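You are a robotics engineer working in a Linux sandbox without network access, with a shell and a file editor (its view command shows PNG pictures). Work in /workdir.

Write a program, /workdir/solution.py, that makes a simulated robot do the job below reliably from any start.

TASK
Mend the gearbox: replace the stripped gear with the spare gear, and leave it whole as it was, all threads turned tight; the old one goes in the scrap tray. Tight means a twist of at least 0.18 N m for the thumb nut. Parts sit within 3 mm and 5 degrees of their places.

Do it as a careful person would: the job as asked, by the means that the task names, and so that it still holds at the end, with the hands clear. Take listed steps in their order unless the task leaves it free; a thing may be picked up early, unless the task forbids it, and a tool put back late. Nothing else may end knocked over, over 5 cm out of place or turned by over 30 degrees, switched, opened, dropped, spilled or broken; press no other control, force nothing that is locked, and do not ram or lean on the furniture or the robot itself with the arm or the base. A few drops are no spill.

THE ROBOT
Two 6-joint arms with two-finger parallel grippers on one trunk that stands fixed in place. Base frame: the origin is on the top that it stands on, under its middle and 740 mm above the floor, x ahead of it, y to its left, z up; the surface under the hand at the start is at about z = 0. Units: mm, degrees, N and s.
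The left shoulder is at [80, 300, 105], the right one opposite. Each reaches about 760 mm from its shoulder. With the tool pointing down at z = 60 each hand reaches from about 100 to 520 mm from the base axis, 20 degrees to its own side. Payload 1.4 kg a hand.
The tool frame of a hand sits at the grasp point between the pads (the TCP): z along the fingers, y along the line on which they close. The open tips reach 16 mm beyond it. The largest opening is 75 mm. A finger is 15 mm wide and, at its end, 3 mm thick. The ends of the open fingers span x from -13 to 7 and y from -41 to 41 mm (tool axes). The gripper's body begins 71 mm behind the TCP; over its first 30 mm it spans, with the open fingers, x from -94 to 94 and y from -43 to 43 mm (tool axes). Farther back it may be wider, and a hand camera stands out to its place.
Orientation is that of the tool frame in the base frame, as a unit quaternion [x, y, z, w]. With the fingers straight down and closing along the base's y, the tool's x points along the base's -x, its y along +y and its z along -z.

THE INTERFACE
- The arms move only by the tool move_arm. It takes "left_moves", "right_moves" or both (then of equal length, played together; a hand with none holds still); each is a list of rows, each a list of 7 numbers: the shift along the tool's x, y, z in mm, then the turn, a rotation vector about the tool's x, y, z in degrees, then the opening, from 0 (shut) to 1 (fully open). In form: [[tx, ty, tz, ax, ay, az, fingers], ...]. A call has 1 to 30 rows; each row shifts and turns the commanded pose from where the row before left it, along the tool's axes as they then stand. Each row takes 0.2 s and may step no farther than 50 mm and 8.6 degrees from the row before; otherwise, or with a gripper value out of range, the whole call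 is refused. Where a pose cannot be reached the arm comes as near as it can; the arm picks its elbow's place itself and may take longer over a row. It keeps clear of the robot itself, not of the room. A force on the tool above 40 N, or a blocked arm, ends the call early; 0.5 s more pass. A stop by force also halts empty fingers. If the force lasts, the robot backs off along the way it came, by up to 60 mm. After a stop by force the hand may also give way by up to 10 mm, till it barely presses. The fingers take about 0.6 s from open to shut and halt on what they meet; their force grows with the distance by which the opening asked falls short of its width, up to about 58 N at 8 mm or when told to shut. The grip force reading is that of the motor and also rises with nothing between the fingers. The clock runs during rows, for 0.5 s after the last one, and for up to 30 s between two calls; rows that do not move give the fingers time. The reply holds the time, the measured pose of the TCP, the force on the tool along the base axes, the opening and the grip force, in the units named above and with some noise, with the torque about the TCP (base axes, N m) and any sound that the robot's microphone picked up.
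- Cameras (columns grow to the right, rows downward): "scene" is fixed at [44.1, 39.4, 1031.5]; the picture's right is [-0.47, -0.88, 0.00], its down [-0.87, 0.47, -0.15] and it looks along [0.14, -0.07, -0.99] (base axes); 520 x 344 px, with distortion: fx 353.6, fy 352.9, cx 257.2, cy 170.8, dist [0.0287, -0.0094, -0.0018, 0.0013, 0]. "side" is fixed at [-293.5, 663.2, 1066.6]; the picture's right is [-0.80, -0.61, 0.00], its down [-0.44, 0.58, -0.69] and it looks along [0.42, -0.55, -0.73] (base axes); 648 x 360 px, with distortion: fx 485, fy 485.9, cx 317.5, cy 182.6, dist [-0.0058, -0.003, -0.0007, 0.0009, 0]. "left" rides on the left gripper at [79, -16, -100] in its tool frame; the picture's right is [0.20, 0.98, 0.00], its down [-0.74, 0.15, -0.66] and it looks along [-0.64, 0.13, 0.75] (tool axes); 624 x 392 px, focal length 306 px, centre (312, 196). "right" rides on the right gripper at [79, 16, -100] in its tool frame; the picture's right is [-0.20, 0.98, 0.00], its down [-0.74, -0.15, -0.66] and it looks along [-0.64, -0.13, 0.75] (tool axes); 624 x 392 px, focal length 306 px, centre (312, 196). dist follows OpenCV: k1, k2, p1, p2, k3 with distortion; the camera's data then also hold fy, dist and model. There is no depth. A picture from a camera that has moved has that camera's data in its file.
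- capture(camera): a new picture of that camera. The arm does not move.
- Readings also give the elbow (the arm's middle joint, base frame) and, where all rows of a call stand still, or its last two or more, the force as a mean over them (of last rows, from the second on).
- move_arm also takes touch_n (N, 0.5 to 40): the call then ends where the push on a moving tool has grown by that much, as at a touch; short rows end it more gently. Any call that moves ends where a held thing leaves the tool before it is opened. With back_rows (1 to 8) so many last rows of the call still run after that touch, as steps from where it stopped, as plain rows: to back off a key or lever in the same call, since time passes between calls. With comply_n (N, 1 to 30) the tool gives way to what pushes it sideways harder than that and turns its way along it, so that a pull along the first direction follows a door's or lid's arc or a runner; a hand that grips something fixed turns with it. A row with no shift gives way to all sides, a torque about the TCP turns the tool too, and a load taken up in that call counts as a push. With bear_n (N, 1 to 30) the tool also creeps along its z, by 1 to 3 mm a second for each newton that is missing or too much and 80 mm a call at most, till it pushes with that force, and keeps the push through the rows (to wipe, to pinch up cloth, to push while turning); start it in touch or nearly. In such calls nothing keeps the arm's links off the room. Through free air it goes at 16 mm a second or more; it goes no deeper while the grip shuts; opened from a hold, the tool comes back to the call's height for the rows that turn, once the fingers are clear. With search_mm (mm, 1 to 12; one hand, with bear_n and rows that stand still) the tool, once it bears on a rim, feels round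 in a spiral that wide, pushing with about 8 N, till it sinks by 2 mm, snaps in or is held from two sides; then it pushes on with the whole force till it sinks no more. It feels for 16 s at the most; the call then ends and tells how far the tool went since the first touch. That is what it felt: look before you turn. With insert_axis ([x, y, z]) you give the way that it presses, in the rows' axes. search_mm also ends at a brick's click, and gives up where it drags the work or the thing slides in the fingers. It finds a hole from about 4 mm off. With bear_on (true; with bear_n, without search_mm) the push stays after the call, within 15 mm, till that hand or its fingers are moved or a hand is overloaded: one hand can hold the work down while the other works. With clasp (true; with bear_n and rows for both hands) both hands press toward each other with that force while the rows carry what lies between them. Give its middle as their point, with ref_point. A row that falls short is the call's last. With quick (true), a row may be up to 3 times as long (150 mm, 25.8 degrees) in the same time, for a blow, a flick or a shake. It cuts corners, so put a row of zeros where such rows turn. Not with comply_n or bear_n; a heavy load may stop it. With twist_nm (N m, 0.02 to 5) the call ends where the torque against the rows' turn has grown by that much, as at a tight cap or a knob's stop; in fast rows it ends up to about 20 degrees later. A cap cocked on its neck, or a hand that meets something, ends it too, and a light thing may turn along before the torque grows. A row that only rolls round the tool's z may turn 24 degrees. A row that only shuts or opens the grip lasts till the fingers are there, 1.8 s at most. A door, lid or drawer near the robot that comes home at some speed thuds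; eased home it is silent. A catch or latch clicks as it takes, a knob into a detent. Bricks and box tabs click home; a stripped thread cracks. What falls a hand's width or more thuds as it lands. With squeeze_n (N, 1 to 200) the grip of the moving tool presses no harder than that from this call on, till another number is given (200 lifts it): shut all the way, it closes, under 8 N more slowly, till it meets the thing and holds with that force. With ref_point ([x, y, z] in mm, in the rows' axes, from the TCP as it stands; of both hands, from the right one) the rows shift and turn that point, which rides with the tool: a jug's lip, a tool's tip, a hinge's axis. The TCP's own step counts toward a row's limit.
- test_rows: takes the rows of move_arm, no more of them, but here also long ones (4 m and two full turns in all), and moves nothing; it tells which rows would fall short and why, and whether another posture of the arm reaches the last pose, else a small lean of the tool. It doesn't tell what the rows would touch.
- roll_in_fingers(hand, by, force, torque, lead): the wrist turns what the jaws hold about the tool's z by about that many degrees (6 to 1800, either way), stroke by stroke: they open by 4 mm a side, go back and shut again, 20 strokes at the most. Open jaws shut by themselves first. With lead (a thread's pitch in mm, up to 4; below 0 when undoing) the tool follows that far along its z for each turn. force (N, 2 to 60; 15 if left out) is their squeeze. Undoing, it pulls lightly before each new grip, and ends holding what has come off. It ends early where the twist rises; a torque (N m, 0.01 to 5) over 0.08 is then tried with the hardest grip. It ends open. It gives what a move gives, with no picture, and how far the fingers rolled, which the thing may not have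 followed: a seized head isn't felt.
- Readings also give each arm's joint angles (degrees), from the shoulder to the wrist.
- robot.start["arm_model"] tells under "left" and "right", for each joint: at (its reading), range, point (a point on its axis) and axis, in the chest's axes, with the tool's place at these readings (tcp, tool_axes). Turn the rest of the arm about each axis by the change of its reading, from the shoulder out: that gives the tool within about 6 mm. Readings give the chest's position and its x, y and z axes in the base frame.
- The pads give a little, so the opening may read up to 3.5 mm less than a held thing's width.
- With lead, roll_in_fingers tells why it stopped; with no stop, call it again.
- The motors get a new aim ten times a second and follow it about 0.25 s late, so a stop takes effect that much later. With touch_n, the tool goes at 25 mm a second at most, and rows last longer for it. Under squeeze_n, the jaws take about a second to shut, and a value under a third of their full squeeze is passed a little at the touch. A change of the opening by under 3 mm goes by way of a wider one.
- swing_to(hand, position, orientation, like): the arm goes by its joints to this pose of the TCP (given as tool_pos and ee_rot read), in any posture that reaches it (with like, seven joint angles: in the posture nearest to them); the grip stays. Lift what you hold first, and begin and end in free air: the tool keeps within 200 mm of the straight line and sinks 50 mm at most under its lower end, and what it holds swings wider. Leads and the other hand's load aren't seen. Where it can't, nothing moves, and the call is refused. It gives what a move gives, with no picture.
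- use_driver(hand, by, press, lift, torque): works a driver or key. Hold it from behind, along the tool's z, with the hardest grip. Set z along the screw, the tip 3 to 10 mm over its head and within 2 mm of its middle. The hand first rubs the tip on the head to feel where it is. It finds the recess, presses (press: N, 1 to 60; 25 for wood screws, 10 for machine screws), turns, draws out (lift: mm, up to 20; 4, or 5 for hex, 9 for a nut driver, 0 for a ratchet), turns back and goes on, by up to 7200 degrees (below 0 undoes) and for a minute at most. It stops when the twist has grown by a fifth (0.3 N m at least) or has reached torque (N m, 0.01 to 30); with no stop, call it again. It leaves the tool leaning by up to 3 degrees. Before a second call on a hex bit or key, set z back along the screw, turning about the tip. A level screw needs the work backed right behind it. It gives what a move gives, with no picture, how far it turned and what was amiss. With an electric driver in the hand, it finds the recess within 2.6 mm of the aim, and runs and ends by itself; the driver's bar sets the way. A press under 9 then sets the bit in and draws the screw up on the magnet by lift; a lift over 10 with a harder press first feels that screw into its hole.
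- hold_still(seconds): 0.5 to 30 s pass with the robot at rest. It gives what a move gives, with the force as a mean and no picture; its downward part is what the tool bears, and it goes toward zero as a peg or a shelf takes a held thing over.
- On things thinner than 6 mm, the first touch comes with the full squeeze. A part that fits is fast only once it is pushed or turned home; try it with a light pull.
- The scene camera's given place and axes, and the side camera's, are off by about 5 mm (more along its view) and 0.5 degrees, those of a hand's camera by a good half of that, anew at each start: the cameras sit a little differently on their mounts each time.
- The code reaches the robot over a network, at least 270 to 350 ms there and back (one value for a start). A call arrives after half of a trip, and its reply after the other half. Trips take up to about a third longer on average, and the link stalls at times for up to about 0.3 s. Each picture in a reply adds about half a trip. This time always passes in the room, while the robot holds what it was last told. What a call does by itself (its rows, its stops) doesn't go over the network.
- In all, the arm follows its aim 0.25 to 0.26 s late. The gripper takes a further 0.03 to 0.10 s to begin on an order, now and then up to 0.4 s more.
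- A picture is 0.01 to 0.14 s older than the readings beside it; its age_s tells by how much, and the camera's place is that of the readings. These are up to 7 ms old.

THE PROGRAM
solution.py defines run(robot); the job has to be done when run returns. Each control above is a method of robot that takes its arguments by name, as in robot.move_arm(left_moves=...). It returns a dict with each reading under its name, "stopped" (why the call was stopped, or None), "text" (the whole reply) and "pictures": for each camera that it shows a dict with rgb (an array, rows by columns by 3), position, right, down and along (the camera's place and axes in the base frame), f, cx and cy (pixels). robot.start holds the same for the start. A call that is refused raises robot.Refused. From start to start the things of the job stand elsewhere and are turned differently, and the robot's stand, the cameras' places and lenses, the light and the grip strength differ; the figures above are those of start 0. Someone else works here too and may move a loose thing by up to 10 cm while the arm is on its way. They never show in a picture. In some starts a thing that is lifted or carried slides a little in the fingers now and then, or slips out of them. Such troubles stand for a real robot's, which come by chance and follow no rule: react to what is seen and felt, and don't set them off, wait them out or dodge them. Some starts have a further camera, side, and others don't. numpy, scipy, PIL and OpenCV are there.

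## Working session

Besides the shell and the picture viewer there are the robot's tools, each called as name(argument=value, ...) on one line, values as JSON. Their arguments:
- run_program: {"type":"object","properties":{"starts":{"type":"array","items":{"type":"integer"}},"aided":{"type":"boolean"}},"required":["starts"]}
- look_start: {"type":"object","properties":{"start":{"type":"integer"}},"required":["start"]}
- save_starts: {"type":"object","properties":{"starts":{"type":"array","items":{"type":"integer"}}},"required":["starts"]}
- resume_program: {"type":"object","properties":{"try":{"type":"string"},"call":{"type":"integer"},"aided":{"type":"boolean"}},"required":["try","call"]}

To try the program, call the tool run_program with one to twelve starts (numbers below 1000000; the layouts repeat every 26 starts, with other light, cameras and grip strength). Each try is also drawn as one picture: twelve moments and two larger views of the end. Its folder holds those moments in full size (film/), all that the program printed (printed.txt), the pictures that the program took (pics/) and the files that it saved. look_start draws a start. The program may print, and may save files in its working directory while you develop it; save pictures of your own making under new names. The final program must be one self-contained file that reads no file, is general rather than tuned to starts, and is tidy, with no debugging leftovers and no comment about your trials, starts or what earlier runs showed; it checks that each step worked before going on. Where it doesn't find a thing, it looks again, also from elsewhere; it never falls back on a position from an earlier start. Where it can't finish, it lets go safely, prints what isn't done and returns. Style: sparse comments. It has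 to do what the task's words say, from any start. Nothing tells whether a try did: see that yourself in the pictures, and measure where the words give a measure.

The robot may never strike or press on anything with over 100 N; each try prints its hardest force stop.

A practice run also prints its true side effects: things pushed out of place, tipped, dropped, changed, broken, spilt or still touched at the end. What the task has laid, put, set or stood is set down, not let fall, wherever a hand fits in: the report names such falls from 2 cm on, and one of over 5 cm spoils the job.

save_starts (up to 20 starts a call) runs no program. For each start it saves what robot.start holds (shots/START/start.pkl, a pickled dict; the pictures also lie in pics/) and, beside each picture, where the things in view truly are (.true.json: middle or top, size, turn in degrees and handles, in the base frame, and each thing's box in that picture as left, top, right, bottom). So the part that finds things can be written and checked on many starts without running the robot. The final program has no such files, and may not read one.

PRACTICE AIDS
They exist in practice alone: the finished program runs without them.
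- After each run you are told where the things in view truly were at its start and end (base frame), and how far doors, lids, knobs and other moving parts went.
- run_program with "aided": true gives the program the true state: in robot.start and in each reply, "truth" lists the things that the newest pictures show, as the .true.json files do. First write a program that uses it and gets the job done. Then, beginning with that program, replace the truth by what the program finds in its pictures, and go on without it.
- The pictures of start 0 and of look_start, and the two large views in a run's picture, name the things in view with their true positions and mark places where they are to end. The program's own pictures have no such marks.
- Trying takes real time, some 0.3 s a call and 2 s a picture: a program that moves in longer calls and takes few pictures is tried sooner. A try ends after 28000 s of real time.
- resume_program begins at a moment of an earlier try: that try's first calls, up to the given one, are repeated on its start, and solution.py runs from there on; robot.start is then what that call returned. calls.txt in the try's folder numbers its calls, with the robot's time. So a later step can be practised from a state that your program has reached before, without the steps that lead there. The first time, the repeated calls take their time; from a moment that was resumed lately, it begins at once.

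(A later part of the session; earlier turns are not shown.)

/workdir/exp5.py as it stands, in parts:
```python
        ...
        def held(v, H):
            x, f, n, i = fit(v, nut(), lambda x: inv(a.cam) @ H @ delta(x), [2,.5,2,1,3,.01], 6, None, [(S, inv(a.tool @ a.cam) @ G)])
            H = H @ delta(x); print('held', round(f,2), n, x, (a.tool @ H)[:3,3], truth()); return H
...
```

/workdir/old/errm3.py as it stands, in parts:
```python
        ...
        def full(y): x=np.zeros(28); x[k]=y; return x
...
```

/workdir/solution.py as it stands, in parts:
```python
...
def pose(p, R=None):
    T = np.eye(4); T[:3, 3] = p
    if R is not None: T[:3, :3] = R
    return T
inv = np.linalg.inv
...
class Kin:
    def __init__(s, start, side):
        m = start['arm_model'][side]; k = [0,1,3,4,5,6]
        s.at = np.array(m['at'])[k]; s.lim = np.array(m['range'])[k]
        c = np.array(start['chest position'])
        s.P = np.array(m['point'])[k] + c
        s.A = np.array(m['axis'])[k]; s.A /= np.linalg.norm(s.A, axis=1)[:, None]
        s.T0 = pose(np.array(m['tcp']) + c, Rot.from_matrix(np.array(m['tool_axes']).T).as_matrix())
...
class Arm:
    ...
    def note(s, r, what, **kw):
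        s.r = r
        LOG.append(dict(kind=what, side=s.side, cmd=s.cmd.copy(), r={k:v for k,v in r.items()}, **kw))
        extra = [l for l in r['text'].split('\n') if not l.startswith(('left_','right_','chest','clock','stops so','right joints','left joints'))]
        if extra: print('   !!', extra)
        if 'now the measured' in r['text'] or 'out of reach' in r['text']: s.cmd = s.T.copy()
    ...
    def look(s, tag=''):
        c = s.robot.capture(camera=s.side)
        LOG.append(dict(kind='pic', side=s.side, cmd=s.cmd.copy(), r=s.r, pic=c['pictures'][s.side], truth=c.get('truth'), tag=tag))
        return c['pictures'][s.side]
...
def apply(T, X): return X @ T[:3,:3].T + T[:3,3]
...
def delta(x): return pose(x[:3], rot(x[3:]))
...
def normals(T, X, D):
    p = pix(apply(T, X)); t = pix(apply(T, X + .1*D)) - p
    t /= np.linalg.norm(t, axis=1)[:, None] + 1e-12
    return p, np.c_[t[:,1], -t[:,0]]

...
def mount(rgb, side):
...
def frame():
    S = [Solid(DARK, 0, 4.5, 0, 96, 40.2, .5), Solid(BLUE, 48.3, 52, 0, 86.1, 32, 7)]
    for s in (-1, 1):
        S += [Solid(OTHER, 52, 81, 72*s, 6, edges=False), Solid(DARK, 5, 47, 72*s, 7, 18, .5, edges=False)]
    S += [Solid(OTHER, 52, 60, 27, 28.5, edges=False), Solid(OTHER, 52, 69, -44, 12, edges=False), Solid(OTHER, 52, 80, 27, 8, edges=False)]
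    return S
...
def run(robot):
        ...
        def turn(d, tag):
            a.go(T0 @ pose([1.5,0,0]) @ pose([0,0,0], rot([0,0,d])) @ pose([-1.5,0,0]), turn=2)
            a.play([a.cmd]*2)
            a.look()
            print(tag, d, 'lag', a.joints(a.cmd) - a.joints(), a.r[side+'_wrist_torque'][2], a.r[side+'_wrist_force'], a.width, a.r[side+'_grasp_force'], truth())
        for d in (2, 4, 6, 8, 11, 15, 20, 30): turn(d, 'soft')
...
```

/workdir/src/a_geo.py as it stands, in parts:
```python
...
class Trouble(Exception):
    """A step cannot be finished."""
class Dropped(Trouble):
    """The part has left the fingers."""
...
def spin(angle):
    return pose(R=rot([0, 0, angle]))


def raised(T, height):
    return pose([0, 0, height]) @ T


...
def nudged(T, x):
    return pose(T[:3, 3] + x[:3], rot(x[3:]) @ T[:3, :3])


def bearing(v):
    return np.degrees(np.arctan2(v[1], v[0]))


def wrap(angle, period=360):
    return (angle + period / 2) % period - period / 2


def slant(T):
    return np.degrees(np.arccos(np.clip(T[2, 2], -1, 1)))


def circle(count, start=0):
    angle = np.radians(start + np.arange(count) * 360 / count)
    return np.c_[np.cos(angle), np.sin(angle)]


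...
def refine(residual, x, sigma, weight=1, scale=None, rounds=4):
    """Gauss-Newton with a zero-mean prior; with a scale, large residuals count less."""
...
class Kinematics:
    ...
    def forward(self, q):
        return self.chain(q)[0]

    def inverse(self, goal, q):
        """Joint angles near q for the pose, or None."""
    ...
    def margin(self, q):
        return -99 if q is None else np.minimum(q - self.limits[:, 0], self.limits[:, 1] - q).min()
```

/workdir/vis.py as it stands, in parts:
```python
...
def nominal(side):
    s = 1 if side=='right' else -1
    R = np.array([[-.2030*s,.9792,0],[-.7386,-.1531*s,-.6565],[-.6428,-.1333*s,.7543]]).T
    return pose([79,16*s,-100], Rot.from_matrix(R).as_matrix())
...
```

```bash
cd /workdir; cat > src/b_vis.py <<'EOF'


# ---------------------------------------------------------------- models of the things

TABLE, BLUE, DARK, BRASS, STEEL, WHITE, HOLE, OTHER = range(8)
BLUENESS = np.array([-.15, 1, .25, -1, .15, 0, np.nan, np.nan])


class Solid:
    """An upright cylinder of radius a or, with b, a slab of half sides a and b with round corners."""

    def __init__(self, stuff, z0, z1, x, a, b=None, corner=None, hole=0, edges=True):
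        self.round = b is None
        b, corner = (a, a) if self.round else (b, corner)
        self.stuff, self.z0, self.z1, self.hole, self.edges = stuff, z0, z1, hole, edges
        self.centre, self.radius = np.array([x, 0.]), corner
        flat = np.array([a - corner, b - corner])
        sides = circle(24)
        self.normals = np.vstack([np.c_[sides, np.zeros(24)], [[0, 0, 1], [0, 0, -1]]])
        self.offsets = np.r_[sides @ self.centre + np.abs(sides) @ flat + corner, z1, -z0]
        count = 4 * max(4, int(corner))
        outward = [circle(count, 180 / count)[:count if corner > 1 else 0]]
        rim = [np.sign(outward[0]) * flat + corner * outward[0]]
        for axis, half, length in ((np.array([0, 1]), b, flat[0]), (np.array([1, 0]), a, flat[1])):
            along = np.linspace(-length, length, int(length / 1.5) + 2)[1:-1, None] * axis[::-1]
            for sign in (1, -1):
                rim.append(along + sign * half * axis)
                outward.append(np.tile(sign * axis, (len(along), 1)))
        self.rim, self.outward = np.vstack(rim) + self.centre, np.vstack(outward)

    def lines(self, eye):
        """Points on the edges as seen from the eye, and the edges' directions there."""
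        def level(points, outward, z):
            return np.c_[points, np.full(len(points), z), -outward[:, 1], outward[:, 0], np.zeros(len(points))]
        rows = [level(self.rim, self.outward, z) for z in (self.z1, self.z0)]
        if self.round:
            towards = eye[:2] - self.centre
            spread = np.degrees(np.arccos(min(1, self.radius / norm(towards))))
            for angle in (bearing(towards) + spread, bearing(towards) - spread):
                x, y = self.centre + self.radius * circle(1, angle)[0]
                rows.append([[x, y, z, 0, 0, 1] for z in np.linspace(self.z0, self.z1, 8)[1:-1]])
        if self.hole:
            rows.append(level(self.centre + self.hole * circle(12), circle(12), self.z1))
        return np.vstack(rows)

    def hit(self, eye, rays):
        rate = rays @ self.normals.T
        t = (self.offsets - self.normals @ eye) / np.where(np.abs(rate) < 1e-9, 1e-9, rate)
        enter, leave = np.where(rate < 0, t, -np.inf).max(1), np.where(rate >= 0, t, np.inf).min(1)
        enter = np.where((enter < leave) & (enter > 0), enter, np.inf)
        stuff = np.full(len(rays), self.stuff)
        if self.hole:
            X = eye + rays * np.minimum(enter, 1e4)[:, None]
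            stuff[(norm(X[:, :2] - self.centre, axis=1) < self.hole) & (X[:, 2] > self.z1 - .01)] = HOLE
        return enter, stuff


# Gearbox frame: origin on the table under the plate's middle, x from the pinion to the output gear.
STUDS, GEAR_SHAFT, OUTPUT_SHAFT = (-72, 72), -10.75, 27.05
DECK, PLATE_SEAT, NUT_SEAT, STUD_TOP, SHAFT_TOP = 52, 81.7, 85.5, 94, 90


def nut_model(x=0, z=0):
    return [Solid(BRASS, z + 5.5, z + 13.6, x, 12.55, hole=3.4), Solid(OTHER, z, z + 5.5, x, 7, edges=False)]


def plate_model(x=0, z=0):
    """The origin is under the bush of the gear that is to be replaced."""
    bushes = [Solid(BRASS, z + 3.8, z + 13, x + u, 8.75, hole=3.2) for u in (0, OUTPUT_SHAFT - GEAR_SHAFT)]
    return [Solid(BLUE, z, z + 3.8, x - GEAR_SHAFT, 83.8, 13.85, 7)] + bushes


def gear_model(x=0, z=0):
    return [Solid(OTHER, z + 9, z + 17, x, 24, edges=False), Solid(OTHER, z, z + 28, x, 8.5, edges=False)]


def frame_model():
    solids = [Solid(DARK, 0, 4.5, 0, 96, 40.2, .5), Solid(BLUE, 48.3, DECK, 0, 86.1, 32, 7)]
    bulk = [(DECK, 60, OUTPUT_SHAFT, 28.5), (DECK, 80, OUTPUT_SHAFT, 8), (DECK, 69, -44, 12)]
    bulk += [(DECK, SHAFT_TOP, x, 3) for x in (GEAR_SHAFT, OUTPUT_SHAFT)]
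    for x in STUDS:
        bulk += [(DECK, PLATE_SEAT, x, 6), (PLATE_SEAT, STUD_TOP, x, 3)]
        solids.append(Solid(DARK, 5, 47, x, 7, 18, .5, edges=False))
    return solids + [Solid(OTHER, *shape, edges=False) for shape in bulk]


# In the tool frame, y counted from the pad: the fingers' hulls, and their outlines as the hand camera sees them.
FINGER_HULLS = [
    np.array([[8, 0, 13.5], [8, 2.3, 13.5], [3, -1.2, 14.5], [-6, -1.5, 11], [-6, 2, 11], [8, 6.8, -13], [8, 0, -13],
              [-25, 0, -13], [-25, 7, -13]]),
    np.array([[8, 6.8, -13], [8, 0, -13], [-25, 0, -13], [-25, 7, -13], [8, 23.5, -52], [8, 25, -60], [8, 3, -60],
              [-70, 1, -62], [-70, 20, -62]])]
FINGER_OUTLINES = np.array([
    [[-40.1, .72, -28.93], [-8.81, -1.06, 7.97], [3.35, -.92, 13.78], [7.67, .09, 13.02], [7.79, 1.74, 12.76],
     [7.65, 6.52, -13.54], [7.86, 18.37, -42.18]],
    [[-40.1, .83, -28.92], [-4.46, -1.14, 10.92], [3.39, -.42, 13.61], [7.47, .11, 12.86], [7.94, 1.86, 12.83],
     [7.83, 6.6, -13.41], [7.98, 18.47, -42.15]]])


# ---------------------------------------------------------------- pictures

def sample(image, pixels):
    flat = pixels.reshape(-1, 1, 2).astype(np.float32)
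    parts = [cv2.remap(image, flat[k:k + 30000], None, cv2.INTER_LINEAR, borderMode=cv2.BORDER_REPLICATE)
             for k in range(0, len(flat), 30000)]
    return np.concatenate(parts).reshape(pixels.shape[:-1] + image.shape[2:])


def given_pose(picture):
    axes = np.c_[picture['right'], picture['down'], picture['along']]
    return pose(picture['position'], Rotation.from_matrix(axes).as_matrix())


class Match:
    """A fitted model: its parameters, their information matrix, and the share of its edge points found."""

    def __init__(self, x, information=None, share=0., count=0):
        self.x, self.information, self.share, self.count = x, information, share, count

    def __bool__(self):
        return bool(self.share > .6 and self.count >= 15)


class View:
    """A picture and its camera's pose. A scene is a list of solids with their poses in the camera's frame."""

    def __init__(self, picture, place=None):
        self.place = given_pose(picture) if place is None else place
        self.focal = np.array([picture['f'], picture.get('fy', picture['f'])])
        self.middle = np.array([picture['cx'], picture['cy']]) - .5
        self.lens = picture.get('dist')
        self.rgb = picture['rgb'].astype(np.float32)
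        r, g, b = cv2.split(cv2.GaussianBlur(self.rgb, (0, 0), .7))
        self.cues = np.dstack([np.clip((b - r) / (r + g + b + 20) / .3, -1, 1), np.log(r + g + b + 30)])
        self.mask = np.ones(r.shape, np.uint8)
        self.mask[3:-3, 3:-3] = 0

    def pixels(self, T, X):
        Y = apply(T, X)
        p = Y[..., :2] / np.maximum(Y[..., 2:], 1)
        if self.lens is not None:
            k1, k2, p1, p2, k3 = self.lens
            r2 = np.minimum((p ** 2).sum(-1, keepdims=True), 1.5)
            p = p * (1 + r2 * (k1 + r2 * (k2 + r2 * k3)) + 2 * (p @ [[p2], [p1]])) + r2 * [p2, p1]
        return p * self.focal + self.middle

    def hidden(self, pixels):
        column, row = np.moveaxis(np.clip(np.round(pixels), 0, np.array(self.mask.shape[::-1]) - 1).astype(int), -1, 0)
        return self.mask[row, column] > 0

    def hide_hand(self, mount, width):
        half, sign = width / 2, np.sign(mount[1, 3])
        hulls = [(hull + [0, half, 0]) * [1, k, 1] for hull in FINGER_HULLS for k in (1, -1)]
        for ys, zs in (((-half - 25, 38 - half), (-59, -80)), ((-45, half + 22), (-67, -85))):
            hulls.append([[x, sign * y, z] for x in (7, -60) for y in ys for z in zs])
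        hand = np.zeros_like(self.mask)
        for hull in hulls:
            cv2.fillConvexPoly(hand, cv2.convexHull(np.round(self.pixels(inv(mount), hull)).astype(np.int32)), 1)
        hand[int(.93 * len(hand)):] = 1
        self.mask |= cv2.dilate(hand, np.ones((3, 3), np.uint8))

    def cast(self, scene, pixels):
        """Depth and stuff at these pixels."""
        rays = np.c_[(pixels - self.middle) / self.focal, np.ones(len(pixels))]
        depth, stuff = np.full(len(rays), np.inf), np.full(len(rays), TABLE)
        for solids, T in scene:
            eye, turned = inv(T)[:3, 3], rays @ T[:3, :3]
            for solid in solids:
                distance, found = solid.hit(eye, turned)
                nearer = distance < depth
                depth[nearer], stuff[nearer] = distance[nearer], found[nearer]
        return depth, stuff

    def across(self, T, lines):
        """Pixels of edge points, and the directions across the edges."""
        p = self.pixels(T, lines[:, :3])
        along = self.pixels(T, lines[:, :3] + .1 * lines[:, 3:]) - p
        return p, along[:, ::-1] * [1, -1] / (norm(along, axis=1)[:, None] + 1e-12)

    def outline(self, solids, T, others):
        """The model's edge points that are in sight, and the step in blueness or brightness due at each."""
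        lines = np.vstack([solid.lines(inv(T)[:3, 3]) for solid in solids if solid.edges])
        (p, n), z = self.across(T, lines), apply(T, lines[:, :3])[:, 2]
        keep = (z > 20) & ~(self.hidden(p) | self.hidden(p + 2 * n) | self.hidden(p - 2 * n))
        lines, p, n, z = lines[keep], p[keep], n[keep], z[keep]
        depth, stuff = self.cast([(solids, T), *others], np.vstack([p + k * n for k in (0, -.6, .6, -2.5, 2.5)]))
        _, before, after, well_before, well_after = stuff.reshape(5, -1)
        change = np.nan_to_num(BLUENESS[after] - BLUENESS[before])
        step = np.c_[np.sign(change) * (np.abs(change) >= .7), np.zeros(len(p))]
        for dark, light in ((DARK, TABLE), (HOLE, BRASS), (HOLE, WHITE), (DARK, WHITE)):
            step[:, 1] += 1. * ((before == dark) & (after == light)) - ((after == dark) & (before == light))
        keep = (depth[:len(p)] > z - 1.5) & (before == well_before) & (after == well_after) & step.any(1)
        return lines[keep], step[keep]

    def edges(self, p, n, step, reach):
        """The picture's edges nearest to these pixels, and how clear they are."""
        t = np.arange(-reach, reach + .01, .5)
        P, half = p[:, None] + t[:, None] * n[:, None], 1.25 * n[:, None]
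        rise = ((sample(self.cues, P + half) - sample(self.cues, P - half)) * step[:, None]).sum(2) * ~self.hidden(P)
        best = (rise * (1 - .35 * (t / reach) ** 2)).argmax(1)
        clear = np.clip((rise[np.arange(len(p)), best] - .08) / .2, 0, 1)
        p, t = p + t[best][:, None] * n, np.arange(-3, 3.01, .25)
        colours = sample(self.rgb, p[:, None] + t[:, None] * n[:, None])
        profile = (colours * (colours[:, -7:].mean(1) - colours[:, :7].mean(1))[:, None]).sum(2)
        slope = (profile[:, 4:] - profile[:, :-4])[:, 3:-3]
        weight = np.clip(slope - .5 * slope.max(1)[:, None], 0, None)
        return p + (weight @ t[5:-5] / (weight.sum(1) + 1e-6))[:, None] * n, clear

    def snap(self, outline, place, x, sigma, stages):
        """Draw the edge points outline(pose) onto the picture's edges by changing the pose place(x)."""
        for reach, scale in stages:
            lines, step = outline(place(x))
            if len(lines) < 10:
                return Match(x)
            p, n = self.across(place(x), lines)
            found, clear = self.edges(p, n, step, reach)

            def residual(y):
                return ((self.pixels(place(y), lines[:, :3]) - found) * n).sum(1)
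            x, information = refine(residual, x, sigma, clear, scale)
        good = (np.abs(residual(x)) < 1) & (clear > .3)
        return Match(x, information, good.mean(), good.sum())

    def fit(self, solids, place, sigma, reach, others=(), tries=(np.zeros(6),)):
        """Fit the model at place(x); it may lie up to reach pixels from where one of the tries puts it."""
        sigma = np.array(sigma, float)
        lines, step = self.outline(solids, place(tries[0]), others)
        if len(lines) < 10:
            return Match(tries[0])
        lines, step = lines[::len(lines) // 200 + 1], step[::len(lines) // 200 + 1]
        cues, span = cv2.GaussianBlur(self.cues, (0, 0), 1.5), 2 * np.arange(-(reach // 2), reach // 2 + 1)
        shifts, results = np.stack(np.meshgrid(span, span), -1).reshape(-1, 1, 2), []
        for x in tries:
            p, n = self.across(place(x), lines)
            rise = ((sample(cues, p + shifts + 2.5 * n) - sample(cues, p + shifts - 2.5 * n)) * step).sum(2)
            score = (np.clip(rise, -.3, .6) * ~self.hidden(p + shifts)).mean(1)
            results.append((score.max(), x, p + shifts[score.argmax()]))
        _, x, found = max(results, key=lambda result: result[0])
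        x, _ = refine(lambda y: (self.pixels(place(y), lines[:, :3]) - found).ravel(), x, sigma, .01)
        stages = ((7, 4), (5, 2.5), (3, 1.5), (2, .8), (2, .7))
        return self.snap(lambda T: self.outline(solids, T, others), place, x, sigma, stages)

    def fit_mount(self, mount, width):
        """The hand camera's true place on the gripper, from the fingers' outlines."""
        lines, sign = [], np.sign(mount[1, 3])
        for corners, k in zip(FINGER_OUTLINES, (sign, -sign)):
            corners = (corners + [0, width / 2, 0]) * [1, k, 1]
            for a, b, count in zip(corners, corners[1:], (24, 3, 0, 2, 12, 14)):
                lines += [[*(a + (b - a) * (.08 + .84 * (i + .5) / count)), *(k * (b - a) / norm(b - a))]
                          for i in range(count)]
        lines = np.array(lines)
        shifts = np.mgrid[-6:6.1:.75, -6:6.1:.75, -14:14.1:1.5].reshape(3, -1).T
        p, n = self.pixels(pose(), apply(inv(mount), lines[:, :3]) - shifts[:, None]), self.across(inv(mount), lines)[1]
        light = cv2.GaussianBlur(self.cues[..., 1], (0, 0), 1.5)
        score = np.clip(sample(light, p + 2 * n) - sample(light, p - 2 * n), -.2, .4).mean(1)
        return self.snap(lambda T: (lines, np.tile([0, 1.], (len(lines), 1))), lambda x: inv(mount @ delta(x)),
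                         np.r_[shifts[score.argmax()], 0, 0, 0], np.array([3, 3, 6, .15, .15, .15]),
                         ((5, 2), (3, 1), (2, .5)))
EOF
cat > src/c_hand.py <<'EOF'


# ---------------------------------------------------------------- one arm

TRAVEL_HEIGHT = 145
STROKE = 110


class Hand:
    """An arm that is steered in true coordinates; the error of its readings is learnt from pictures."""

    def __init__(self, robot, side):
        self.robot, self.side, self.reply = robot, side, robot.start
        self.kin = Kinematics(robot.start, side)
        self.base = self.kin.points[0, :2]
        self.command, self.opening, self.lag = self.read, 1., np.zeros(6)
        self.mount = inv(self.read) @ given_pose(robot.start['pictures'][side])
        self.errors, self.sightings, self.local = np.zeros(15), [], np.zeros(6)

    def reading(self, name):
        return self.reply[f'{self.side}_{name}']

    @property
    def width(self):
        return self.reading('width')

    @property
    def read(self):
        return pose(self.reading('tool_pos'), Rotation.from_quat(self.reading('ee_rot')).as_matrix())

    def joints(self, T):
        rough = np.array(self.reading('joint angles'))[JOINTS]
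        q = self.kin.inverse(T, rough)
        return rough if q is None else q

    def model(self, q, errors):
        """The true tool pose, given offsets of the joints, of the arm's base and of the tool."""
        return pose(errors[6:9]) @ self.kin.forward(q + errors[:6]) @ delta(errors[9:])

    def leftover(self, T):
        """What the model missed at the last sighting; it holds only nearby."""
        if not self.sightings:
            return np.zeros(6)
        return self.local * np.exp(-(norm(T[:3, 3] - self.sightings[-1][1][:3, 3]) / 80) ** 2)

    @property
    def tool(self):
        T = self.model(self.joints(self.read), self.errors)
        return nudged(T, self.leftover(T))

    def learn(self, T, information):
        """Take in that the tool is truly at T."""
        q, spread = self.joints(self.read), inv(information) + np.diag([.5, .5, .5, .15, .15, .15]) ** 2
        rest = [s for s in self.sightings if np.abs(s[0] - q).max() > 3]
        self.sightings = rest[-24:] + [(q, T, np.linalg.cholesky(inv(spread)).T)]

        def residual(errors):
            misses = [(weight, inv(self.model(joints, errors)) @ true) for joints, true, weight in self.sightings]
            return np.concatenate([weight @ gap(pose(), miss) for weight, miss in misses])
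        self.errors, _ = refine(residual, self.errors, np.array([3] * 6 + [10] * 3 + [1, 1, 2, .3, .3, .3]), rounds=2)
        self.local = gap(self.model(q, self.errors), T)

    def azimuth(self, position):
        return bearing(position[:2] - self.base)

    def heading(self, T):
        """Yaw of the tool against the arm's plane; at 0 the camera is on the side of the arm's base."""
        return wrap(bearing(T[:2, 1]) - 90 - self.azimuth(T[:3, 3]))

    def solve(self, T):
        """The joint readings at which the tool is truly at T, or None."""
        T = pose(-self.errors[6:9]) @ nudged(T, -self.leftover(T)) @ inv(delta(self.errors[9:]))
        q = self.kin.inverse(T, np.array([self.azimuth(T[:3, 3]), 20, 90, 70, 90, -self.heading(T)]))
        return None if q is None else q - self.errors[:6]

    def reaches(self, T, margin=1.5):
        return self.kin.margin(self.solve(T)) > margin

    def upright(self, position, heading):
        return pose(position) @ spin(self.azimuth(position) + heading) @ DOWN

    def leaned(self, T, lean):
        return nudged(T, np.r_[0, 0, 0, circle(1, self.azimuth(T[:3, 3]) - 90)[0] * lean, 0])

    def stance(self, position, heading):
        """The tool pointing down, but leaning outward as far as the wrist's range requires."""
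        for lean in range(0, 64, 2):
            T = self.leaned(self.upright(position, heading), lean)
            if self.reaches(T, 2.5):
                return T
        raise Trouble(f'the {self.side} arm does not reach {np.round(position)}')

    def play(self, aims, opening=None, **options):
        """One row for each set of joint angles. Returns why the arm stopped early, or None."""
        self.opening = self.opening if opening is None else opening
        for first in range(0, len(aims), 30):
            rows = []
            for q in aims[first:first + 30]:
                row = np.round(gap(pose(), inv(self.command) @ self.kin.forward(q)), 1)
                self.command = self.command @ delta(row)
                rows.append([*row.tolist(), float(self.opening)])
            self.reply = self.robot.move_arm(**{f'{self.side}_moves': rows}, **options)
            if self.reply['stopped']:
                self.command = self.read
                return self.reply['stopped']
        return None

    def through(self, waypoints, opening=None, step=30, turn=7, **options):
        """Go through these joint angles in rows of at most step mm and turn degrees."""
        aims = [self.joints(self.command)]
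        for q in waypoints:
            start = aims[-1]
            way = gap(self.kin.forward(start), self.kin.forward(q))
            count = int(max(norm(way[:3]) / step, norm(way[3:]) / turn, np.abs(q - start).max() / turn)) + 1
            aims += [start + (q - start) * (i + 1) / count for i in range(count)]
        return self.play(aims[1:], opening, **options)

    def move(self, *poses, **options):
        waypoints = [self.solve(T) for T in poses]
        if min(map(self.kin.margin, waypoints)) < 0:
            raise Trouble(f'the {self.side} arm does not reach {np.round(poses[-1][:3, 3])}')
        return self.through([q + self.lag for q in waypoints], **options)

    def grip(self, width, **options):
        self.play([self.joints(self.command)], min(1, width / 75), **options)

    def correct(self, T, gain=1., **options):
        """Shift the command by what the tool still lacks to T."""
        q = self.solve(T)
        if q is None:
            raise Trouble(f'the {self.side} arm does not reach {np.round(T[:3, 3])}')
        return self.through([self.joints(self.command) + gain * (q - self.joints(self.read))], **options)

    def miss(self, T, points=((0, 0, 15), (10, 0, -15))):
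        """How far these points of the tool are from their places at T; height counts half."""
        return norm((apply(self.tool, points) - apply(T, points)) * [1, 1, .5], axis=1).max()

    def settle(self, T, tolerance, tries=7, **where):
        """Work the tool against the joints' friction to T, in free air."""
        for attempt in range(tries):
            if self.miss(T, **where) < tolerance * (1 + attempt / 10):
                break
            if self.correct(T, .8 if attempt else 1, step=10):
                break
        lag = self.joints(self.command) - self.joints(self.read)
        self.lag += .25 * (np.clip(lag, self.lag - 1, self.lag + 1) - self.lag)
        return self.miss(T, **where)

    def travel(self, T, height=TRAVEL_HEIGHT, **options):
        """Go up, round the arm's base and down to T."""
        ends = [np.array([norm(E[:2, 3] - self.base), self.azimuth(E[:3, 3]), self.heading(E)]) for E in (self.tool, T)]
        change = np.abs(ends[1] - ends[0])
        way = []
        for radius, azimuth, heading in np.linspace(*ends, int(max(change / [40, 10, 40])) + 2):
            way.append(self.stance(np.r_[self.base + radius * circle(1, azimuth)[0], max(height, T[2, 3])], heading))
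        return self.move(*way, T, **options)

    def look(self):
        view = View(self.robot.capture(camera=self.side)['pictures'][self.side], self.tool @ self.mount)
        view.hide_hand(self.mount, self.width)
        return view

    def find_mount(self):
        match = View(self.robot.capture(camera=self.side)['pictures'][self.side]).fit_mount(self.mount, self.width)
        if match.share > .8:
            self.mount = self.mount @ delta(match.x)
        return match.share > .8
EOF
cat > src/d_job.py <<'EOF'


# ---------------------------------------------------------------- the job

SQUEEZE = 45


class Part:
    def __init__(self, name, model, x, z, width, grip, radius):
        self.name, self.model, self.x, self.z = name, model, x, z
        self.width, self.grip, self.radius = width, grip, radius
        self.solids, self.pose, self.fitted = model(), None, True


class Job:
    def __init__(self, robot):
        self.robot = robot
        self.hands = [Hand(robot, side) for side in ('left', 'right')]
        self.nuts = [Part('thumb nut', nut_model, x, NUT_SEAT, 25, 17.5, 13) for x in STUDS]
        self.plate = Part('bearing plate', plate_model, GEAR_SHAFT, PLATE_SEAT, 17.5, 20.5, 95)
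        self.old = Part('stripped gear', gear_model, GEAR_SHAFT, DECK, 17, 33.5, 24)
        self.spare = Part('spare gear', gear_model, GEAR_SHAFT, DECK, 17, 33.5, 24)
        self.spare.fitted = False
        self.parts = [*self.nuts, self.plate, self.old, self.spare]
        self.hand = self.box = self.tray = self.held = self.hold = None

    def home(self, part):
        return self.box @ pose([part.x, 0, part.z])

    def gearbox(self):
        return frame_model() + [s for part in self.parts if part.fitted for s in part.model(part.x, part.z)]

    def scene(self, view, but=None):
        if self.held:
            self.held.pose = self.hand.tool @ self.hold
        loose = [p for p in self.parts if not p.fitted and p.pose is not None and p is not but]
        things = [(p.solids, p.pose) for p in loose] + ([(self.gearbox(), self.box)] if but else [])
        return [(solids, inv(view.place) @ T) for solids, T in things]

    def sight(self, wide=False):
        """Take a picture and learn from the gearbox in it where the hand truly is."""
        hand = self.hand
        view, T = hand.look(), hand.tool

        def place(x):
            return inv(T @ delta(x) @ hand.mount) @ self.box
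        if wide:
            tries = [np.array([0., 0, z, 0, 0, turn]) for z in (0, -8, 8) for turn in (0, -4, 4)]
            match = view.fit(self.gearbox(), place, [10, 10, 10, 4, 4, 4], 44, self.scene(view), tries)
        else:
            match = view.fit(self.gearbox(), place, [3, 3, 3, .6, .6, .6], 10, self.scene(view))
        if match:
            hand.learn(T @ delta(match.x), match.information)
            view.place = hand.tool @ hand.mount
        return view, match

    def measure(self, part, view, sigma, reach):
        T = part.pose
        match = view.fit(part.solids, lambda x: inv(view.place) @ T @ delta(x), sigma, reach, self.scene(view, part))
        if match:
            part.pose = T @ delta(match.x)
        return match

    def check_hold(self, view):
        part = self.held
        if self.hand.width < part.width - 5:
            raise Dropped(f'the {part.name} slipped out')
        if part.model is gear_model:
            return
        part.pose = self.hand.tool @ self.hold
        if self.measure(part, view, [2, 2, 2, 2, 2, .01 if part in self.nuts else 3], 10):
            self.hold = inv(self.hand.tool) @ part.pose

    def grasp_pose(self, part, T, heading):
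        return self.hand.upright(T[:3, 3] + [0, 0, part.grip], heading) @ pose([-1.5, 0, 0])

    def crosswise(self, T):
        return wrap(bearing(T[:2, 0]) + 90 - self.hand.azimuth(T[:3, 3]), 180)

    def calibrate(self):
        hand = self.hand
        for index, (x, heading) in enumerate(((0, 0), (50, -80), (-50, 80))):
            hand.travel(hand.stance(apply(self.box, [x, -10, TRAVEL_HEIGHT]), heading))
            if not self.sight(wide=index == 0)[1]:
                raise Trouble('the gearbox was not recognised')

    def close_on(self, part):
        hand = self.hand
        hand.grip(0, squeeze_n=SQUEEZE)
        if abs(hand.width - part.width + 1) > 3.5:
            raise Trouble(f'no grip on the {part.name}')
        self.held, self.hold, part.fitted = part, inv(hand.tool) @ part.pose, False

    def let_go(self):
        part, self.held = self.held, None
        part.pose = self.hand.tool @ self.hold
        self.hand.grip(part.width + 15)

    def stroke(self, nut, first, last, rise=0., pull=0., **options):
        """Swing the hand round the nut from one heading to another."""
        way = [self.grasp_pose(nut, raised(nut.pose, rise * share), first + (last - first) * share)
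               for share in np.linspace(0, 1, int(abs(last - first) / 17) + 2)[1:]]
        return self.hand.move(*way, *[raised(way[-1], pull)] * (2 if pull else 0), turn=20, quick=True, **options)

    def unscrew(self, nut):
        hand = self.hand
        nut.pose = self.home(nut)
        start = self.grasp_pose(nut, nut.pose, -STROKE)
        hand.travel(raised(start, 20), opening=.55)
        self.sight()
        for count in range(16):
            hand.settle(self.grasp_pose(nut, nut.pose, -STROKE), 1.2)
            self.close_on(nut)
            self.stroke(nut, -STROKE, STROKE, 2 * STROKE / 360, 9)
            if (hand.tool @ self.hold)[2, 3] > nut.pose[2, 3] + 4.2:
                hand.move(raised(self.grasp_pose(nut, nut.pose, STROKE), 22))
                return
            self.held, nut.pose = None, raised(nut.pose, 2 * STROKE / 360)
            hand.move(self.grasp_pose(nut, nut.pose, STROKE))
            hand.grip(41)
            self.stroke(nut, STROKE, -STROKE)
        raise Trouble('a thumb nut does not come off')

    def take_out(self, part, heading, lift):
        hand = self.hand
        part.pose = self.home(part)
        T = self.grasp_pose(part, part.pose, heading)
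        hand.travel(raised(T, 22), opening=(part.width + 13) / 75)
        self.sight()
        hand.settle(raised(T, 12), 1)
        hand.settle(T, .6)
        self.sight()
        hand.settle(T, .6)
        self.close_on(part)
        self.sight()
        hand.move(*[raised(T, h) for h in np.arange(4, lift + 1, 4)], step=3)
        self.check_hold(self.sight()[0])

    def put_down(self, position, heading):
        hand, part = self.hand, self.held
        T = self.grasp_pose(part, pose(position), heading)
        hand.travel(raised(T, 25))
        self.check_hold(hand.look())
        hand.move(raised(T, -5), step=4)
        self.let_go()
        hand.look()
        hand.move(raised(T, 30))
        hand.look()

    def fetch(self, part, heading):
        hand = self.hand
        hand.travel(raised(self.grasp_pose(part, part.pose, heading), 50), opening=(part.width + 15) / 75)
        for height, tolerance in ((20, 1), (0, .6), (0, .6)):
            view = hand.look()
            if part.model is not gear_model:
                self.measure(part, view, [5, 5, 3, .01, .01, 3 if part is self.plate else .01], 20)
            hand.settle(raised(self.grasp_pose(part, part.pose, heading), height), tolerance)
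        self.close_on(part)
        hand.look()
        hand.move(raised(hand.tool, 25), step=8)
        self.check_hold(hand.look())
EOF
cat > src/z_dev.py <<'EOF'


import pickle, os, sys, time, traceback
np.set_printoptions(precision=2, suppress=True, linewidth=200)
LOG = []
class Spy:
    def __init__(s, robot):
        s.r = robot; s.start = robot.start; s.Refused = robot.Refused; s.calls = 0; s.truth = robot.start.get('truth'); s.clock = robot.start['clock']
    def __getattr__(s, name):
        def call(**kw):
            r = getattr(s.r, name)(**kw); s.calls += 1; s.clock = r.get('clock', s.clock)
            if r.get('truth'): s.truth = r['truth']
            e = dict(call=s.calls, name=name, kw=kw, r={k: v for k, v in r.items() if k != 'text'}, where=[f.name for f in traceback.extract_stack()[-8:-1]])
            j = JOB[0]
            if name == 'capture' and j and j.hand:
                h = next((h for h in j.hands if h.side == kw['camera']), j.hand)
                e.update(tool=h.tool, mount=h.mount, width=h.width, box=j.box, hold=j.hold, held=j.held and j.parts.index(j.held), parts=[(p.pose, p.fitted) for p in j.parts])
            LOG.append(e)
            extra = [l for l in r['text'].split('\n') if l and not l.startswith(('left_', 'right_', 'chest', 'clock', 'stops so', 'right joints', 'left joints'))]
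            if extra and name != 'capture': say('  !!', extra)
            return r
        return call
JOB = [None]; SPY = [None]
def say(*a): print(f'[{SPY[0].calls} {SPY[0].clock:.0f}s]', *a)
def true(name, near=None):
    ts = [t for t in SPY[0].truth or [] if t['name'] == name]
    if near is not None: ts.sort(key=lambda t: norm(np.array(t['centre'][:2]) - near[:2]))
    return ts and (ts[0]['centre'], ts[0]['yaw'], ts[0]['tilt'])
def trace(cls, name, show):
    f = getattr(cls, name)
    def g(self, *a, **k):
        r = f(self, *a, **k); s = show(self, r, *a, **k)
        if s: say(name, *s)
        return r
    setattr(cls, name, g)
def save(job, tag):
    hs = [(h, h.robot, h.reply) for h in job.hands]; robot = job.robot
    for h, _, r in hs: h.robot = None; h.reply = {k: v for k, v in r.items() if k not in ('pictures',)}
    job.robot = None
    d = dict(job.__dict__); ix = lambda o, L: next((i for i, p in enumerate(L) if p is o), None)
    st = dict(hands=[{k: v for k, v in h.__dict__.items() if k not in ('kin', 'robot')} | dict(kin=h.kin.__dict__) for h in job.hands], hand=ix(job.hand, job.hands), held=ix(job.held, job.parts),
              parts=[{k: v for k, v in p.__dict__.items() if k in ('pose', 'fitted')} for p in job.parts], rest={k: v for k, v in d.items() if isinstance(v, (np.ndarray, int, float, str, tuple))})
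    pickle.dump(st, open(f'state_{tag}.pkl', 'wb'))
    job.robot = robot
    for h, r, rep in hs: h.robot = r; h.reply = rep
    say('== saved', tag)
def load(robot, path):
    st = pickle.load(open(path, 'rb')); shot = pickle.load(open('/workdir/shots/0/start.pkl', 'rb'))
    class R: start = shot
    job = Job(R); job.robot = robot
    for h, d in zip(job.hands, st['hands']):
        h.kin.__dict__.update(d.pop('kin')); h.__dict__.update(d); h.robot = robot
    job.hand = None if st['hand'] is None else job.hands[st['hand']]; job.held = None if st['held'] is None else job.parts[st['held']]
    for p, d in zip(job.parts, st['parts']): p.__dict__.update(d)
    job.__dict__.update(st['rest'])
    return job
def dump():
    for e in LOG:
        for p in e['r'].get('pictures', {}).values(): p['rgb'] = cv2.imencode('.png', p['rgb'])[1]
    pickle.dump(LOG, open('log.pkl', 'wb'))
trace(Job, 'sight', lambda s, r, *a, **k: (f'{r[1].share:.2f} {r[1].count}', r[1].x))
trace(Job, 'measure', lambda s, r, p, *a, **k: (p.name, f'{r.share:.2f} {r.count}', r.x, p.pose[:3, 3], f'tilt {slant(p.pose):.1f}', true(p.name, p.pose[:3, 3])))
trace(Hand, 'settle', lambda s, r, *a, **k: (f'{r:.2f}', s.lag))
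trace(Job, 'close_on', lambda s, r, p: (p.name, s.hand.width, s.hand.reading('grasp_force'), s.hold[:3, 3]))
trace(Job, 'stroke', lambda s, r, n, *a, **k: s.held and ((s.hand.tool @ s.hold)[:3, 3] - n.pose[:3, 3], s.hand.reading('wrist_force'), s.hand.reading('wrist_torque')[2]))
EOF
cat > e1.py <<'EOF'

def run(robot):
    robot = SPY[0] = Spy(robot); job = JOB[0] = Job(robot)
    try:
        c, yaw, _ = true('bearing plate'); job.box = pose([*c[:2], 0]) @ spin(yaw)
        sp = true('spare gear')[0]; tray = true('scrap tray')[0]
        hand = job.hand = job.hands[int(c[1] < 0)]
        for h in job.hands:
            h.travel(h.stance(np.r_[h.base + 230 * circle(1, 45 * np.sign(h.base[1]))[0], 150], 0))
        say('mount', hand.find_mount(), hand.mount[:3, 3]); robot.capture(camera='scene'); robot.capture(camera='side')
        job.calibrate()
        spot = lambda r, a: np.r_[hand.base + r * circle(1, a * np.sign(hand.base[1]))[0], 0]
        for nut, s in zip(job.nuts, (spot(330, 18), spot(300, 30))):
            job.unscrew(nut); job.check_hold(job.sight()[0]); job.put_down(s, 0)
        save(job, 'nuts')
        job.take_out(job.plate, job.crosswise(job.box), 24); job.put_down(spot(220, 50), 0)
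        save(job, 'plate')
        for x, hd in ((-30, 0), (0, 70), (20, -70)):
            hand.travel(hand.stance(apply(job.box, [x, 0, 125]), hd), 130, opening=1); job.sight()
        job.take_out(job.old, 0, 48)
        T = hand.stance(np.r_[tray[:2], 90], 0); hand.travel(T); hand.look()
        hand.move(hand.stance(np.r_[tray[:2], 32], 0), step=6); job.let_go(); hand.move(T); hand.look()
        job.old.pose = None
        save(job, 'old')
        for x, hd in ((-30, 0), (0, 70), (20, -70)):
            hand.travel(hand.stance(apply(job.box, [x, 0, 125]), hd), opening=1); job.sight()
        job.spare.pose = pose([*sp[:2], 0]); job.fetch(job.spare, 0)
        hand.travel(job.grasp_pose(job.spare, raised(job.home(job.spare), 48), 0)); job.sight()
        save(job, 'spare')
    finally:
        dump()
EOF
cat > mk.sh <<'EOF'
#!/bin/bash
cat /workdir/src/[a-y]_*.py "$@" > /workdir/solution.py
EOF
./mk.sh src/z_dev.py e1.py; python3 - <<'EOF'
import sys; sys.path.insert(0,'/workdir')
import solution as S, pickle, numpy as np, time
st = pickle.load(open('/workdir/shots/0/start.pkl','rb'))
class R: start=st
h=S.Hand(R,'right'); print(h.mount)
t=time.time(); m=S.View(st['pictures']['right']).fit_mount(h.mount,74.8); print(m.x,m.share,m.count,time.time()-t)
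for p in ((280,-137,145),(375,194,37),(375,194,145),(174,-381,33),(330,-15,145)):
    t=time.time(); T=h.stance(np.array(p,float),0); print(p,S.slant(T@S.DOWN),h.solve(T),time.time()-t)
EOF
```

```text
[[  -0.21   -0.74   -0.64   77.69]
 [   0.98   -0.15   -0.14   15.56]
 [   0.     -0.66    0.75 -100.56]
 [   0.      0.      0.      1.  ]]
[ 0.41  0.97 -4.31  0.02  0.04  0.08] 0.9454545454545454 104 0.09341549873352051
(280, -137, 145) 0.0 [36.55 10.08 89.   80.92 90.   -0.01] 0.0018091201782226562
(375, 194, 37) 29.999999999999993 [57.48 62.87 31.35 55.79 90.   -0.  ] 0.07578492164611816
(375, 194, 145) 40.00000000000001 [57.48 52.94 29.08 57.98 90.   -0.  ] 0.1001138687133789
(174, -381, 33) 0.0 [-35.46 -16.25 139.69  56.56  90.    -0.01] 0.002122163772583008
(330, -15, 145) 6.000000000000026 [46.56 33.9  55.01 85.09 90.   -0.  ] 0.004708290100097656
```

```bash
cd /workdir; python3 - <<'EOF'
import solution as S, pickle, numpy as np, time
from vis import nominal
for s in range(10):
    st = pickle.load(open(f'/workdir/shots/{s}/start.pkl','rb'))
    class R: start=st
    for side in ('right','left'):
        h=S.Hand(R,side); N=nominal(side); m=S.View(st['pictures'][side]).fit_mount(N,74.8)
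        print(s, side, S.gap(S.pose(), S.inv(N)@h.mount), m.x, round(m.share,2), st[side+'_ee_rot'])
EOF
```

```text
0 right [-0.17  1.4   0.48 -0.02 -0.13  0.09] [-0.1   2.37 -3.84  0.01  0.03  0.1 ] 0.95 [0.001, 1.0, 0.002, -0.017]
0 left [-0.22 -0.1   0.6  -0.03 -0.07  0.12] [ 0.21  0.3  -1.25  0.07 -0.02 -0.09] 1.0 [-0.001, 1.0, -0.002, -0.012]
1 right [-0.23 -0.26 -1.05  0.    0.03 -0.03] [-3.15  0.03  6.57  0.01 -0.07 -0.09] 1.0 [0.001, 1.0, 0.002, -0.02]
1 left [-0.29 -0.48  0.86 -0.03 -0.05  0.04] [-0.18  2.07  1.29 -0.03 -0.04 -0.1 ] 1.0 [-0.001, 1.0, -0.003, -0.016]
2 right [-0.17  1.61  0.2   0.13 -0.07 -0.02] [ 2.77 -2.89 -3.    0.02 -0.01 -0.05] 0.99 [-0.001, 1.0, 0.002, -0.012]
2 left [-0.12 -0.35  0.52  0.09 -0.02  0.  ] [ 1.15  0.34 -1.2   0.05  0.    0.01] 0.77 [0.0, 1.0, -0.002, -0.01]
3 right [0.67 1.51 0.27 0.08 0.03 0.08] [ 1.49  1.41  7.02  0.02 -0.03 -0.1 ] 0.99 [0.0, 1.0, -0.002, -0.017]
3 left [-0.55 -0.41  0.36 -0.02 -0.02  0.14] [ 1.09  0.47 -2.09 -0.04 -0.01 -0.02] 0.94 [-0.001, 1.0, -0.002, -0.018]
4 right [-0.45  0.9   0.14  0.04 -0.02 -0.07] [ 3.22 -2.95  4.56  0.01  0.04  0.08] 0.96 [0.0, 1.0, 0.002, -0.012]
4 left [-0.49 -0.24  0.53  0.13  0.04  0.05] [ 2.92 -2.47  1.53  0.01 -0.01 -0.05] 0.99 [-0.001, 1.0, -0.003, -0.01]
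5 right [ 1.47  0.6  -0.83  0.03  0.05  0.01] [-3.2  -1.77  2.2   0.02  0.01  0.06] 0.98 [-0.001, 1.0, 0.001, -0.008]
5 left [-0.41 -0.53  0.63 -0.04  0.   -0.05] [-1.07 -0.16  2.08  0.03  0.03  0.1 ] 0.98 [0.0, 1.0, -0.002, -0.01]
6 right [-0.3   1.33  0.13 -0.1  -0.12 -0.09] [-0.71  0.62 -0.84 -0.04  0.01  0.06] 1.0 [0.0, 1.0, -0.002, -0.021]
6 left [-0.1  -0.63  0.69 -0.1  -0.11 -0.05] [ 1.37  0.33  1.9   0.   -0.02 -0.11] 0.95 [0.0, 1.0, -0.002, -0.014]
7 right [ 0.35  1.17  0.39 -0.12 -0.04 -0.  ] [-0.39  0.81  4.93  0.02 -0.06 -0.1 ] 0.93 [0.0, 1.0, 0.002, -0.025]
7 left [-0.59 -0.34  0.99  0.06  0.01  0.01] [ 3.51  0.4  -3.02  0.02  0.01 -0.04] 1.0 [0.0, 1.0, -0.002, -0.011]
8 right [ 1.53  1.29 -0.09 -0.01 -0.11 -0.  ] [-1.77 -2.01  0.84  0.   -0.    0.02] 1.0 [0.0, 1.0, 0.003, -0.019]
8 left [-0.47 -0.38  0.54 -0.04 -0.07  0.12] [ 2.06 -0.04 -5.28 -0.01  0.01  0.02] 1.0 [-0.001, 1.0, -0.003, -0.012]
9 right [ 1.    1.51 -0.01  0.12 -0.03  0.09] [ 0.29 -1.5   0.19  0.03  0.01  0.02] 0.99 [-0.003, 1.0, -0.001, -0.018]
9 left [-0.78 -0.67  0.51  0.11  0.05  0.04] [ 1.62  1.81 -4.39  0.04 -0.01 -0.09] 0.95 [0.0, 1.0, -0.003, -0.015]
```

```bash
cd /workdir; python3 - <<'EOF'
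import re
p='src/c_hand.py'; s=open(p).read()
s=s.replace("""        self.mount = inv(self.read) @ given_pose(robot.start['pictures'][side])
""","""        sign = 1 if side == 'right' else -1
        self.mount = given_pose(dict(position=[79, 16 * sign, -100], right=[-.2030 * sign, .9792, 0],
                                     down=[-.7386, -.1531 * sign, -.6565], along=[-.6428, -.1333 * sign, .7543]))
""")
open(p,'w').write(s)
EOF
./mk.sh src/z_dev.py e1.py
```

```text
(no output)
```

run_program(starts=[0], aided=true)

```text
start 0: the program ran to its end; ended at 402 s after 204 calls; force stops 0; side effects: sd gear is still touched; picture: runs/010_start0/film.png
truly, at the start (base frame, mm): output gear middle [280.0, -164.0, 66.0], turned -90.0 degrees; spare gear middle [268.0, -291.0, 14.0], turned 103.0 degrees; bearing plate middle [280.0, -137.0, 87.0], turned -90.0 degrees; thumb nut middle [280.0, -65.0, 92.0], turned -90.0 degrees; thumb nut middle [280.0, -209.0, 92.0], turned -90.0 degrees; stripped gear middle [280.0, -126.0, 66.0], turned -90.0 degrees; scrap top [145.0, 133.0, 4.0], turned -123.0 degrees; gearbox leaflet middle [520.0, -37.0, 133.0], turned -83.0 degrees; scrap tray middle [145.0, 133.0, 14.0], turned -123.0 degrees; box of circlips middle [650.0, -488.0, 37.0], turned -92.0 degrees; cross screwdriver middle [390.0, 699.0, 101.0], turned -90.0 degrees; box of motor brushes middle [658.0, -623.0, 37.0], turned -87.0 degrees
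truly, at the end (base frame, mm): motor pinion middle [280.0, -93.0, 61.0], turned -90.0 degrees; output gear middle [280.0, -164.0, 66.0], turned -90.0 degrees; spare gear middle [279.0, -128.0, 115.0], turned 139.0 degrees; bearing plate middle [192.0, -477.0, 7.0], turned -142.0 degrees; thumb nut middle [376.0, -404.0, 7.0], turned 127.0 degrees; thumb nut middle [325.0, -451.0, 7.0], turned 142.0 degrees; stripped gear middle [146.0, 130.0, 18.0], turned -50.0 degrees; scrap top [145.0, 133.0, 4.0], turned -123.0 degrees; gearbox leaflet middle [520.0, -37.0, 133.0], turned -83.0 degrees; cross screwdriver middle [390.0, 699.0, 101.0], turned -90.0 degrees; scrap tray middle [145.0, 133.0, 14.0], turned -123.0 degrees; tool block middle [390.0, 740.0, 35.0], turned -90.0 degrees; track roller middle [210.0, 780.0, 12.0], turned -90.0 degrees
troke [-2.88 -2.2   6.83] [-0.1, 0.1, -1.7] -0.04
[133 280s] sight 0.92 262 [-1.16  1.37  1.04  0.17  0.03  0.01]
[133 280s] measure thumb nut 0.78 28 [ 0.43 -0.32 -0.53  0.06  0.29  0.  ] [ 276.32 -210.27  109.26] tilt 0.3 ([277.0, -210.0, 116.0], -56.0, 0)
[135 287s] measure thumb nut 0.82 32 [ 0.16 -0.01 -0.27 -0.03  0.04  0.  ] [ 321.2  -451.6    26.15] tilt 0.5 ([325.0, -450.0, 34.0], 143.0, 1)
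[140 293s] == saved nuts
[142 298s] sight 0.94 298 [-1.42 -0.59 -0.47  0.05  0.48  0.08]
[143 300s] settle 0.63 [-0.05 -0.24  0.32 -0.06  0.01  0.01]
[144 301s] settle 0.37 [-0.05 -0.19  0.33 -0.13  0.01 -0.  ]
[145 301s] sight 0.93 302 [-0.33 -0.07 -0.04 -0.04  0.14  0.  ]
[145 301s] settle 0.20 [-0.05 -0.16  0.33 -0.18  0.02 -0.01]
[146 303s] close_on bearing plate 17.1 39.3 [ 1.88  0.04 20.45]
[147 303s] sight 0.90 131 [ 0.33  0.19  0.21  0.02 -0.03 -0.11]
[149 307s] sight 0.90 128 [ 0.05  0.55  0.34  0.04 -0.17 -0.2 ]
[149 307s] measure bearing plate 0.97 153 [ 0.52  0.28  0.24  0.52  0.17 -0.14] [ 279.89 -126.64  101.4 ] tilt 0.4 ([280.0, -137.0, 107.0], -90.0, 0)
[151 313s] measure bearing plate 0.94 190 [ 0.02 -0.01  0.01  0.17  0.03  0.03] [ 200.23 -469.78   26.8 ] tilt 1.0 ([195.0, -476.0, 32.0], -142.0, 1)
[156 319s] == saved plate
[158 325s] sight 0.96 124 [ 1.08 -0.62 -0.34 -0.01 -0.02  0.15]
[160 329s] sight 0.99 77 [-0.01 -0.37  0.35  0.01  0.03  0.08]
[162 335s] sight 0.95 158 [ 0.94  0.73 -0.72  0.11 -0.03 -0.19]
[164 340s] sight 0.95 127 [ 0.02 -1.38 -0.1   0.08 -0.01  0.2 ]
[168 344s] settle 1.13 [-0.06 -0.09  0.1  -0.08 -0.05 -0.02]
[170 347s] settle 0.48 [-0.06 -0.02  0.09 -0.04 -0.06 -0.04]
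[171 347s] sight 0.94 131 [-0.31  0.65  0.62 -0.01  0.23 -0.24]
[174 350s] settle 0.68 [-0.08 -0.2   0.26 -0.11 -0.07 -0.07]
[175 352s] close_on stripped gear 16.6 41.3 [ 0.64 -0.65 33.04]
[176 352s] sight 0.94 134 [-0.47  0.32  0.02  0.04 -0.16 -0.03]
[178 358s] sight 0.95 127 [-0.13  0.55  0.13 -0.01 -0.08 -0.07]
[184 368s] == saved old
[186 373s] sight 0.95 133 [ 0.85  0.11 -0.57 -0.11  0.05 -0.1 ]
[188 377s] sight 0.99 80 [ 1.24 -0.64  0.83  0.01  0.05  0.38]
[190 383s] sight 0.95 167 [ 0.9   0.81 -1.01  0.01 -0.1  -0.18]
[193 390s] settle 0.89 [-0.04 -0.07  0.17 -0.05 -0.07 -0.05]
[196 392s] settle 0.67 [ 0.04 -0.06  0.16  0.01 -0.07  0.02]
[198 394s] settle 0.48 [ 0.07 -0.1   0.17  0.04 -0.1   0.07]
[199 395s] close_on spare gear 16.4 42.7 [ 0.89 -0.45 33.19]
[204 401s] sight 0.96 128 [ 0.38 -0.09  0.02 -0.05  0.07  0.03]
[204 401s] == saved spare
```

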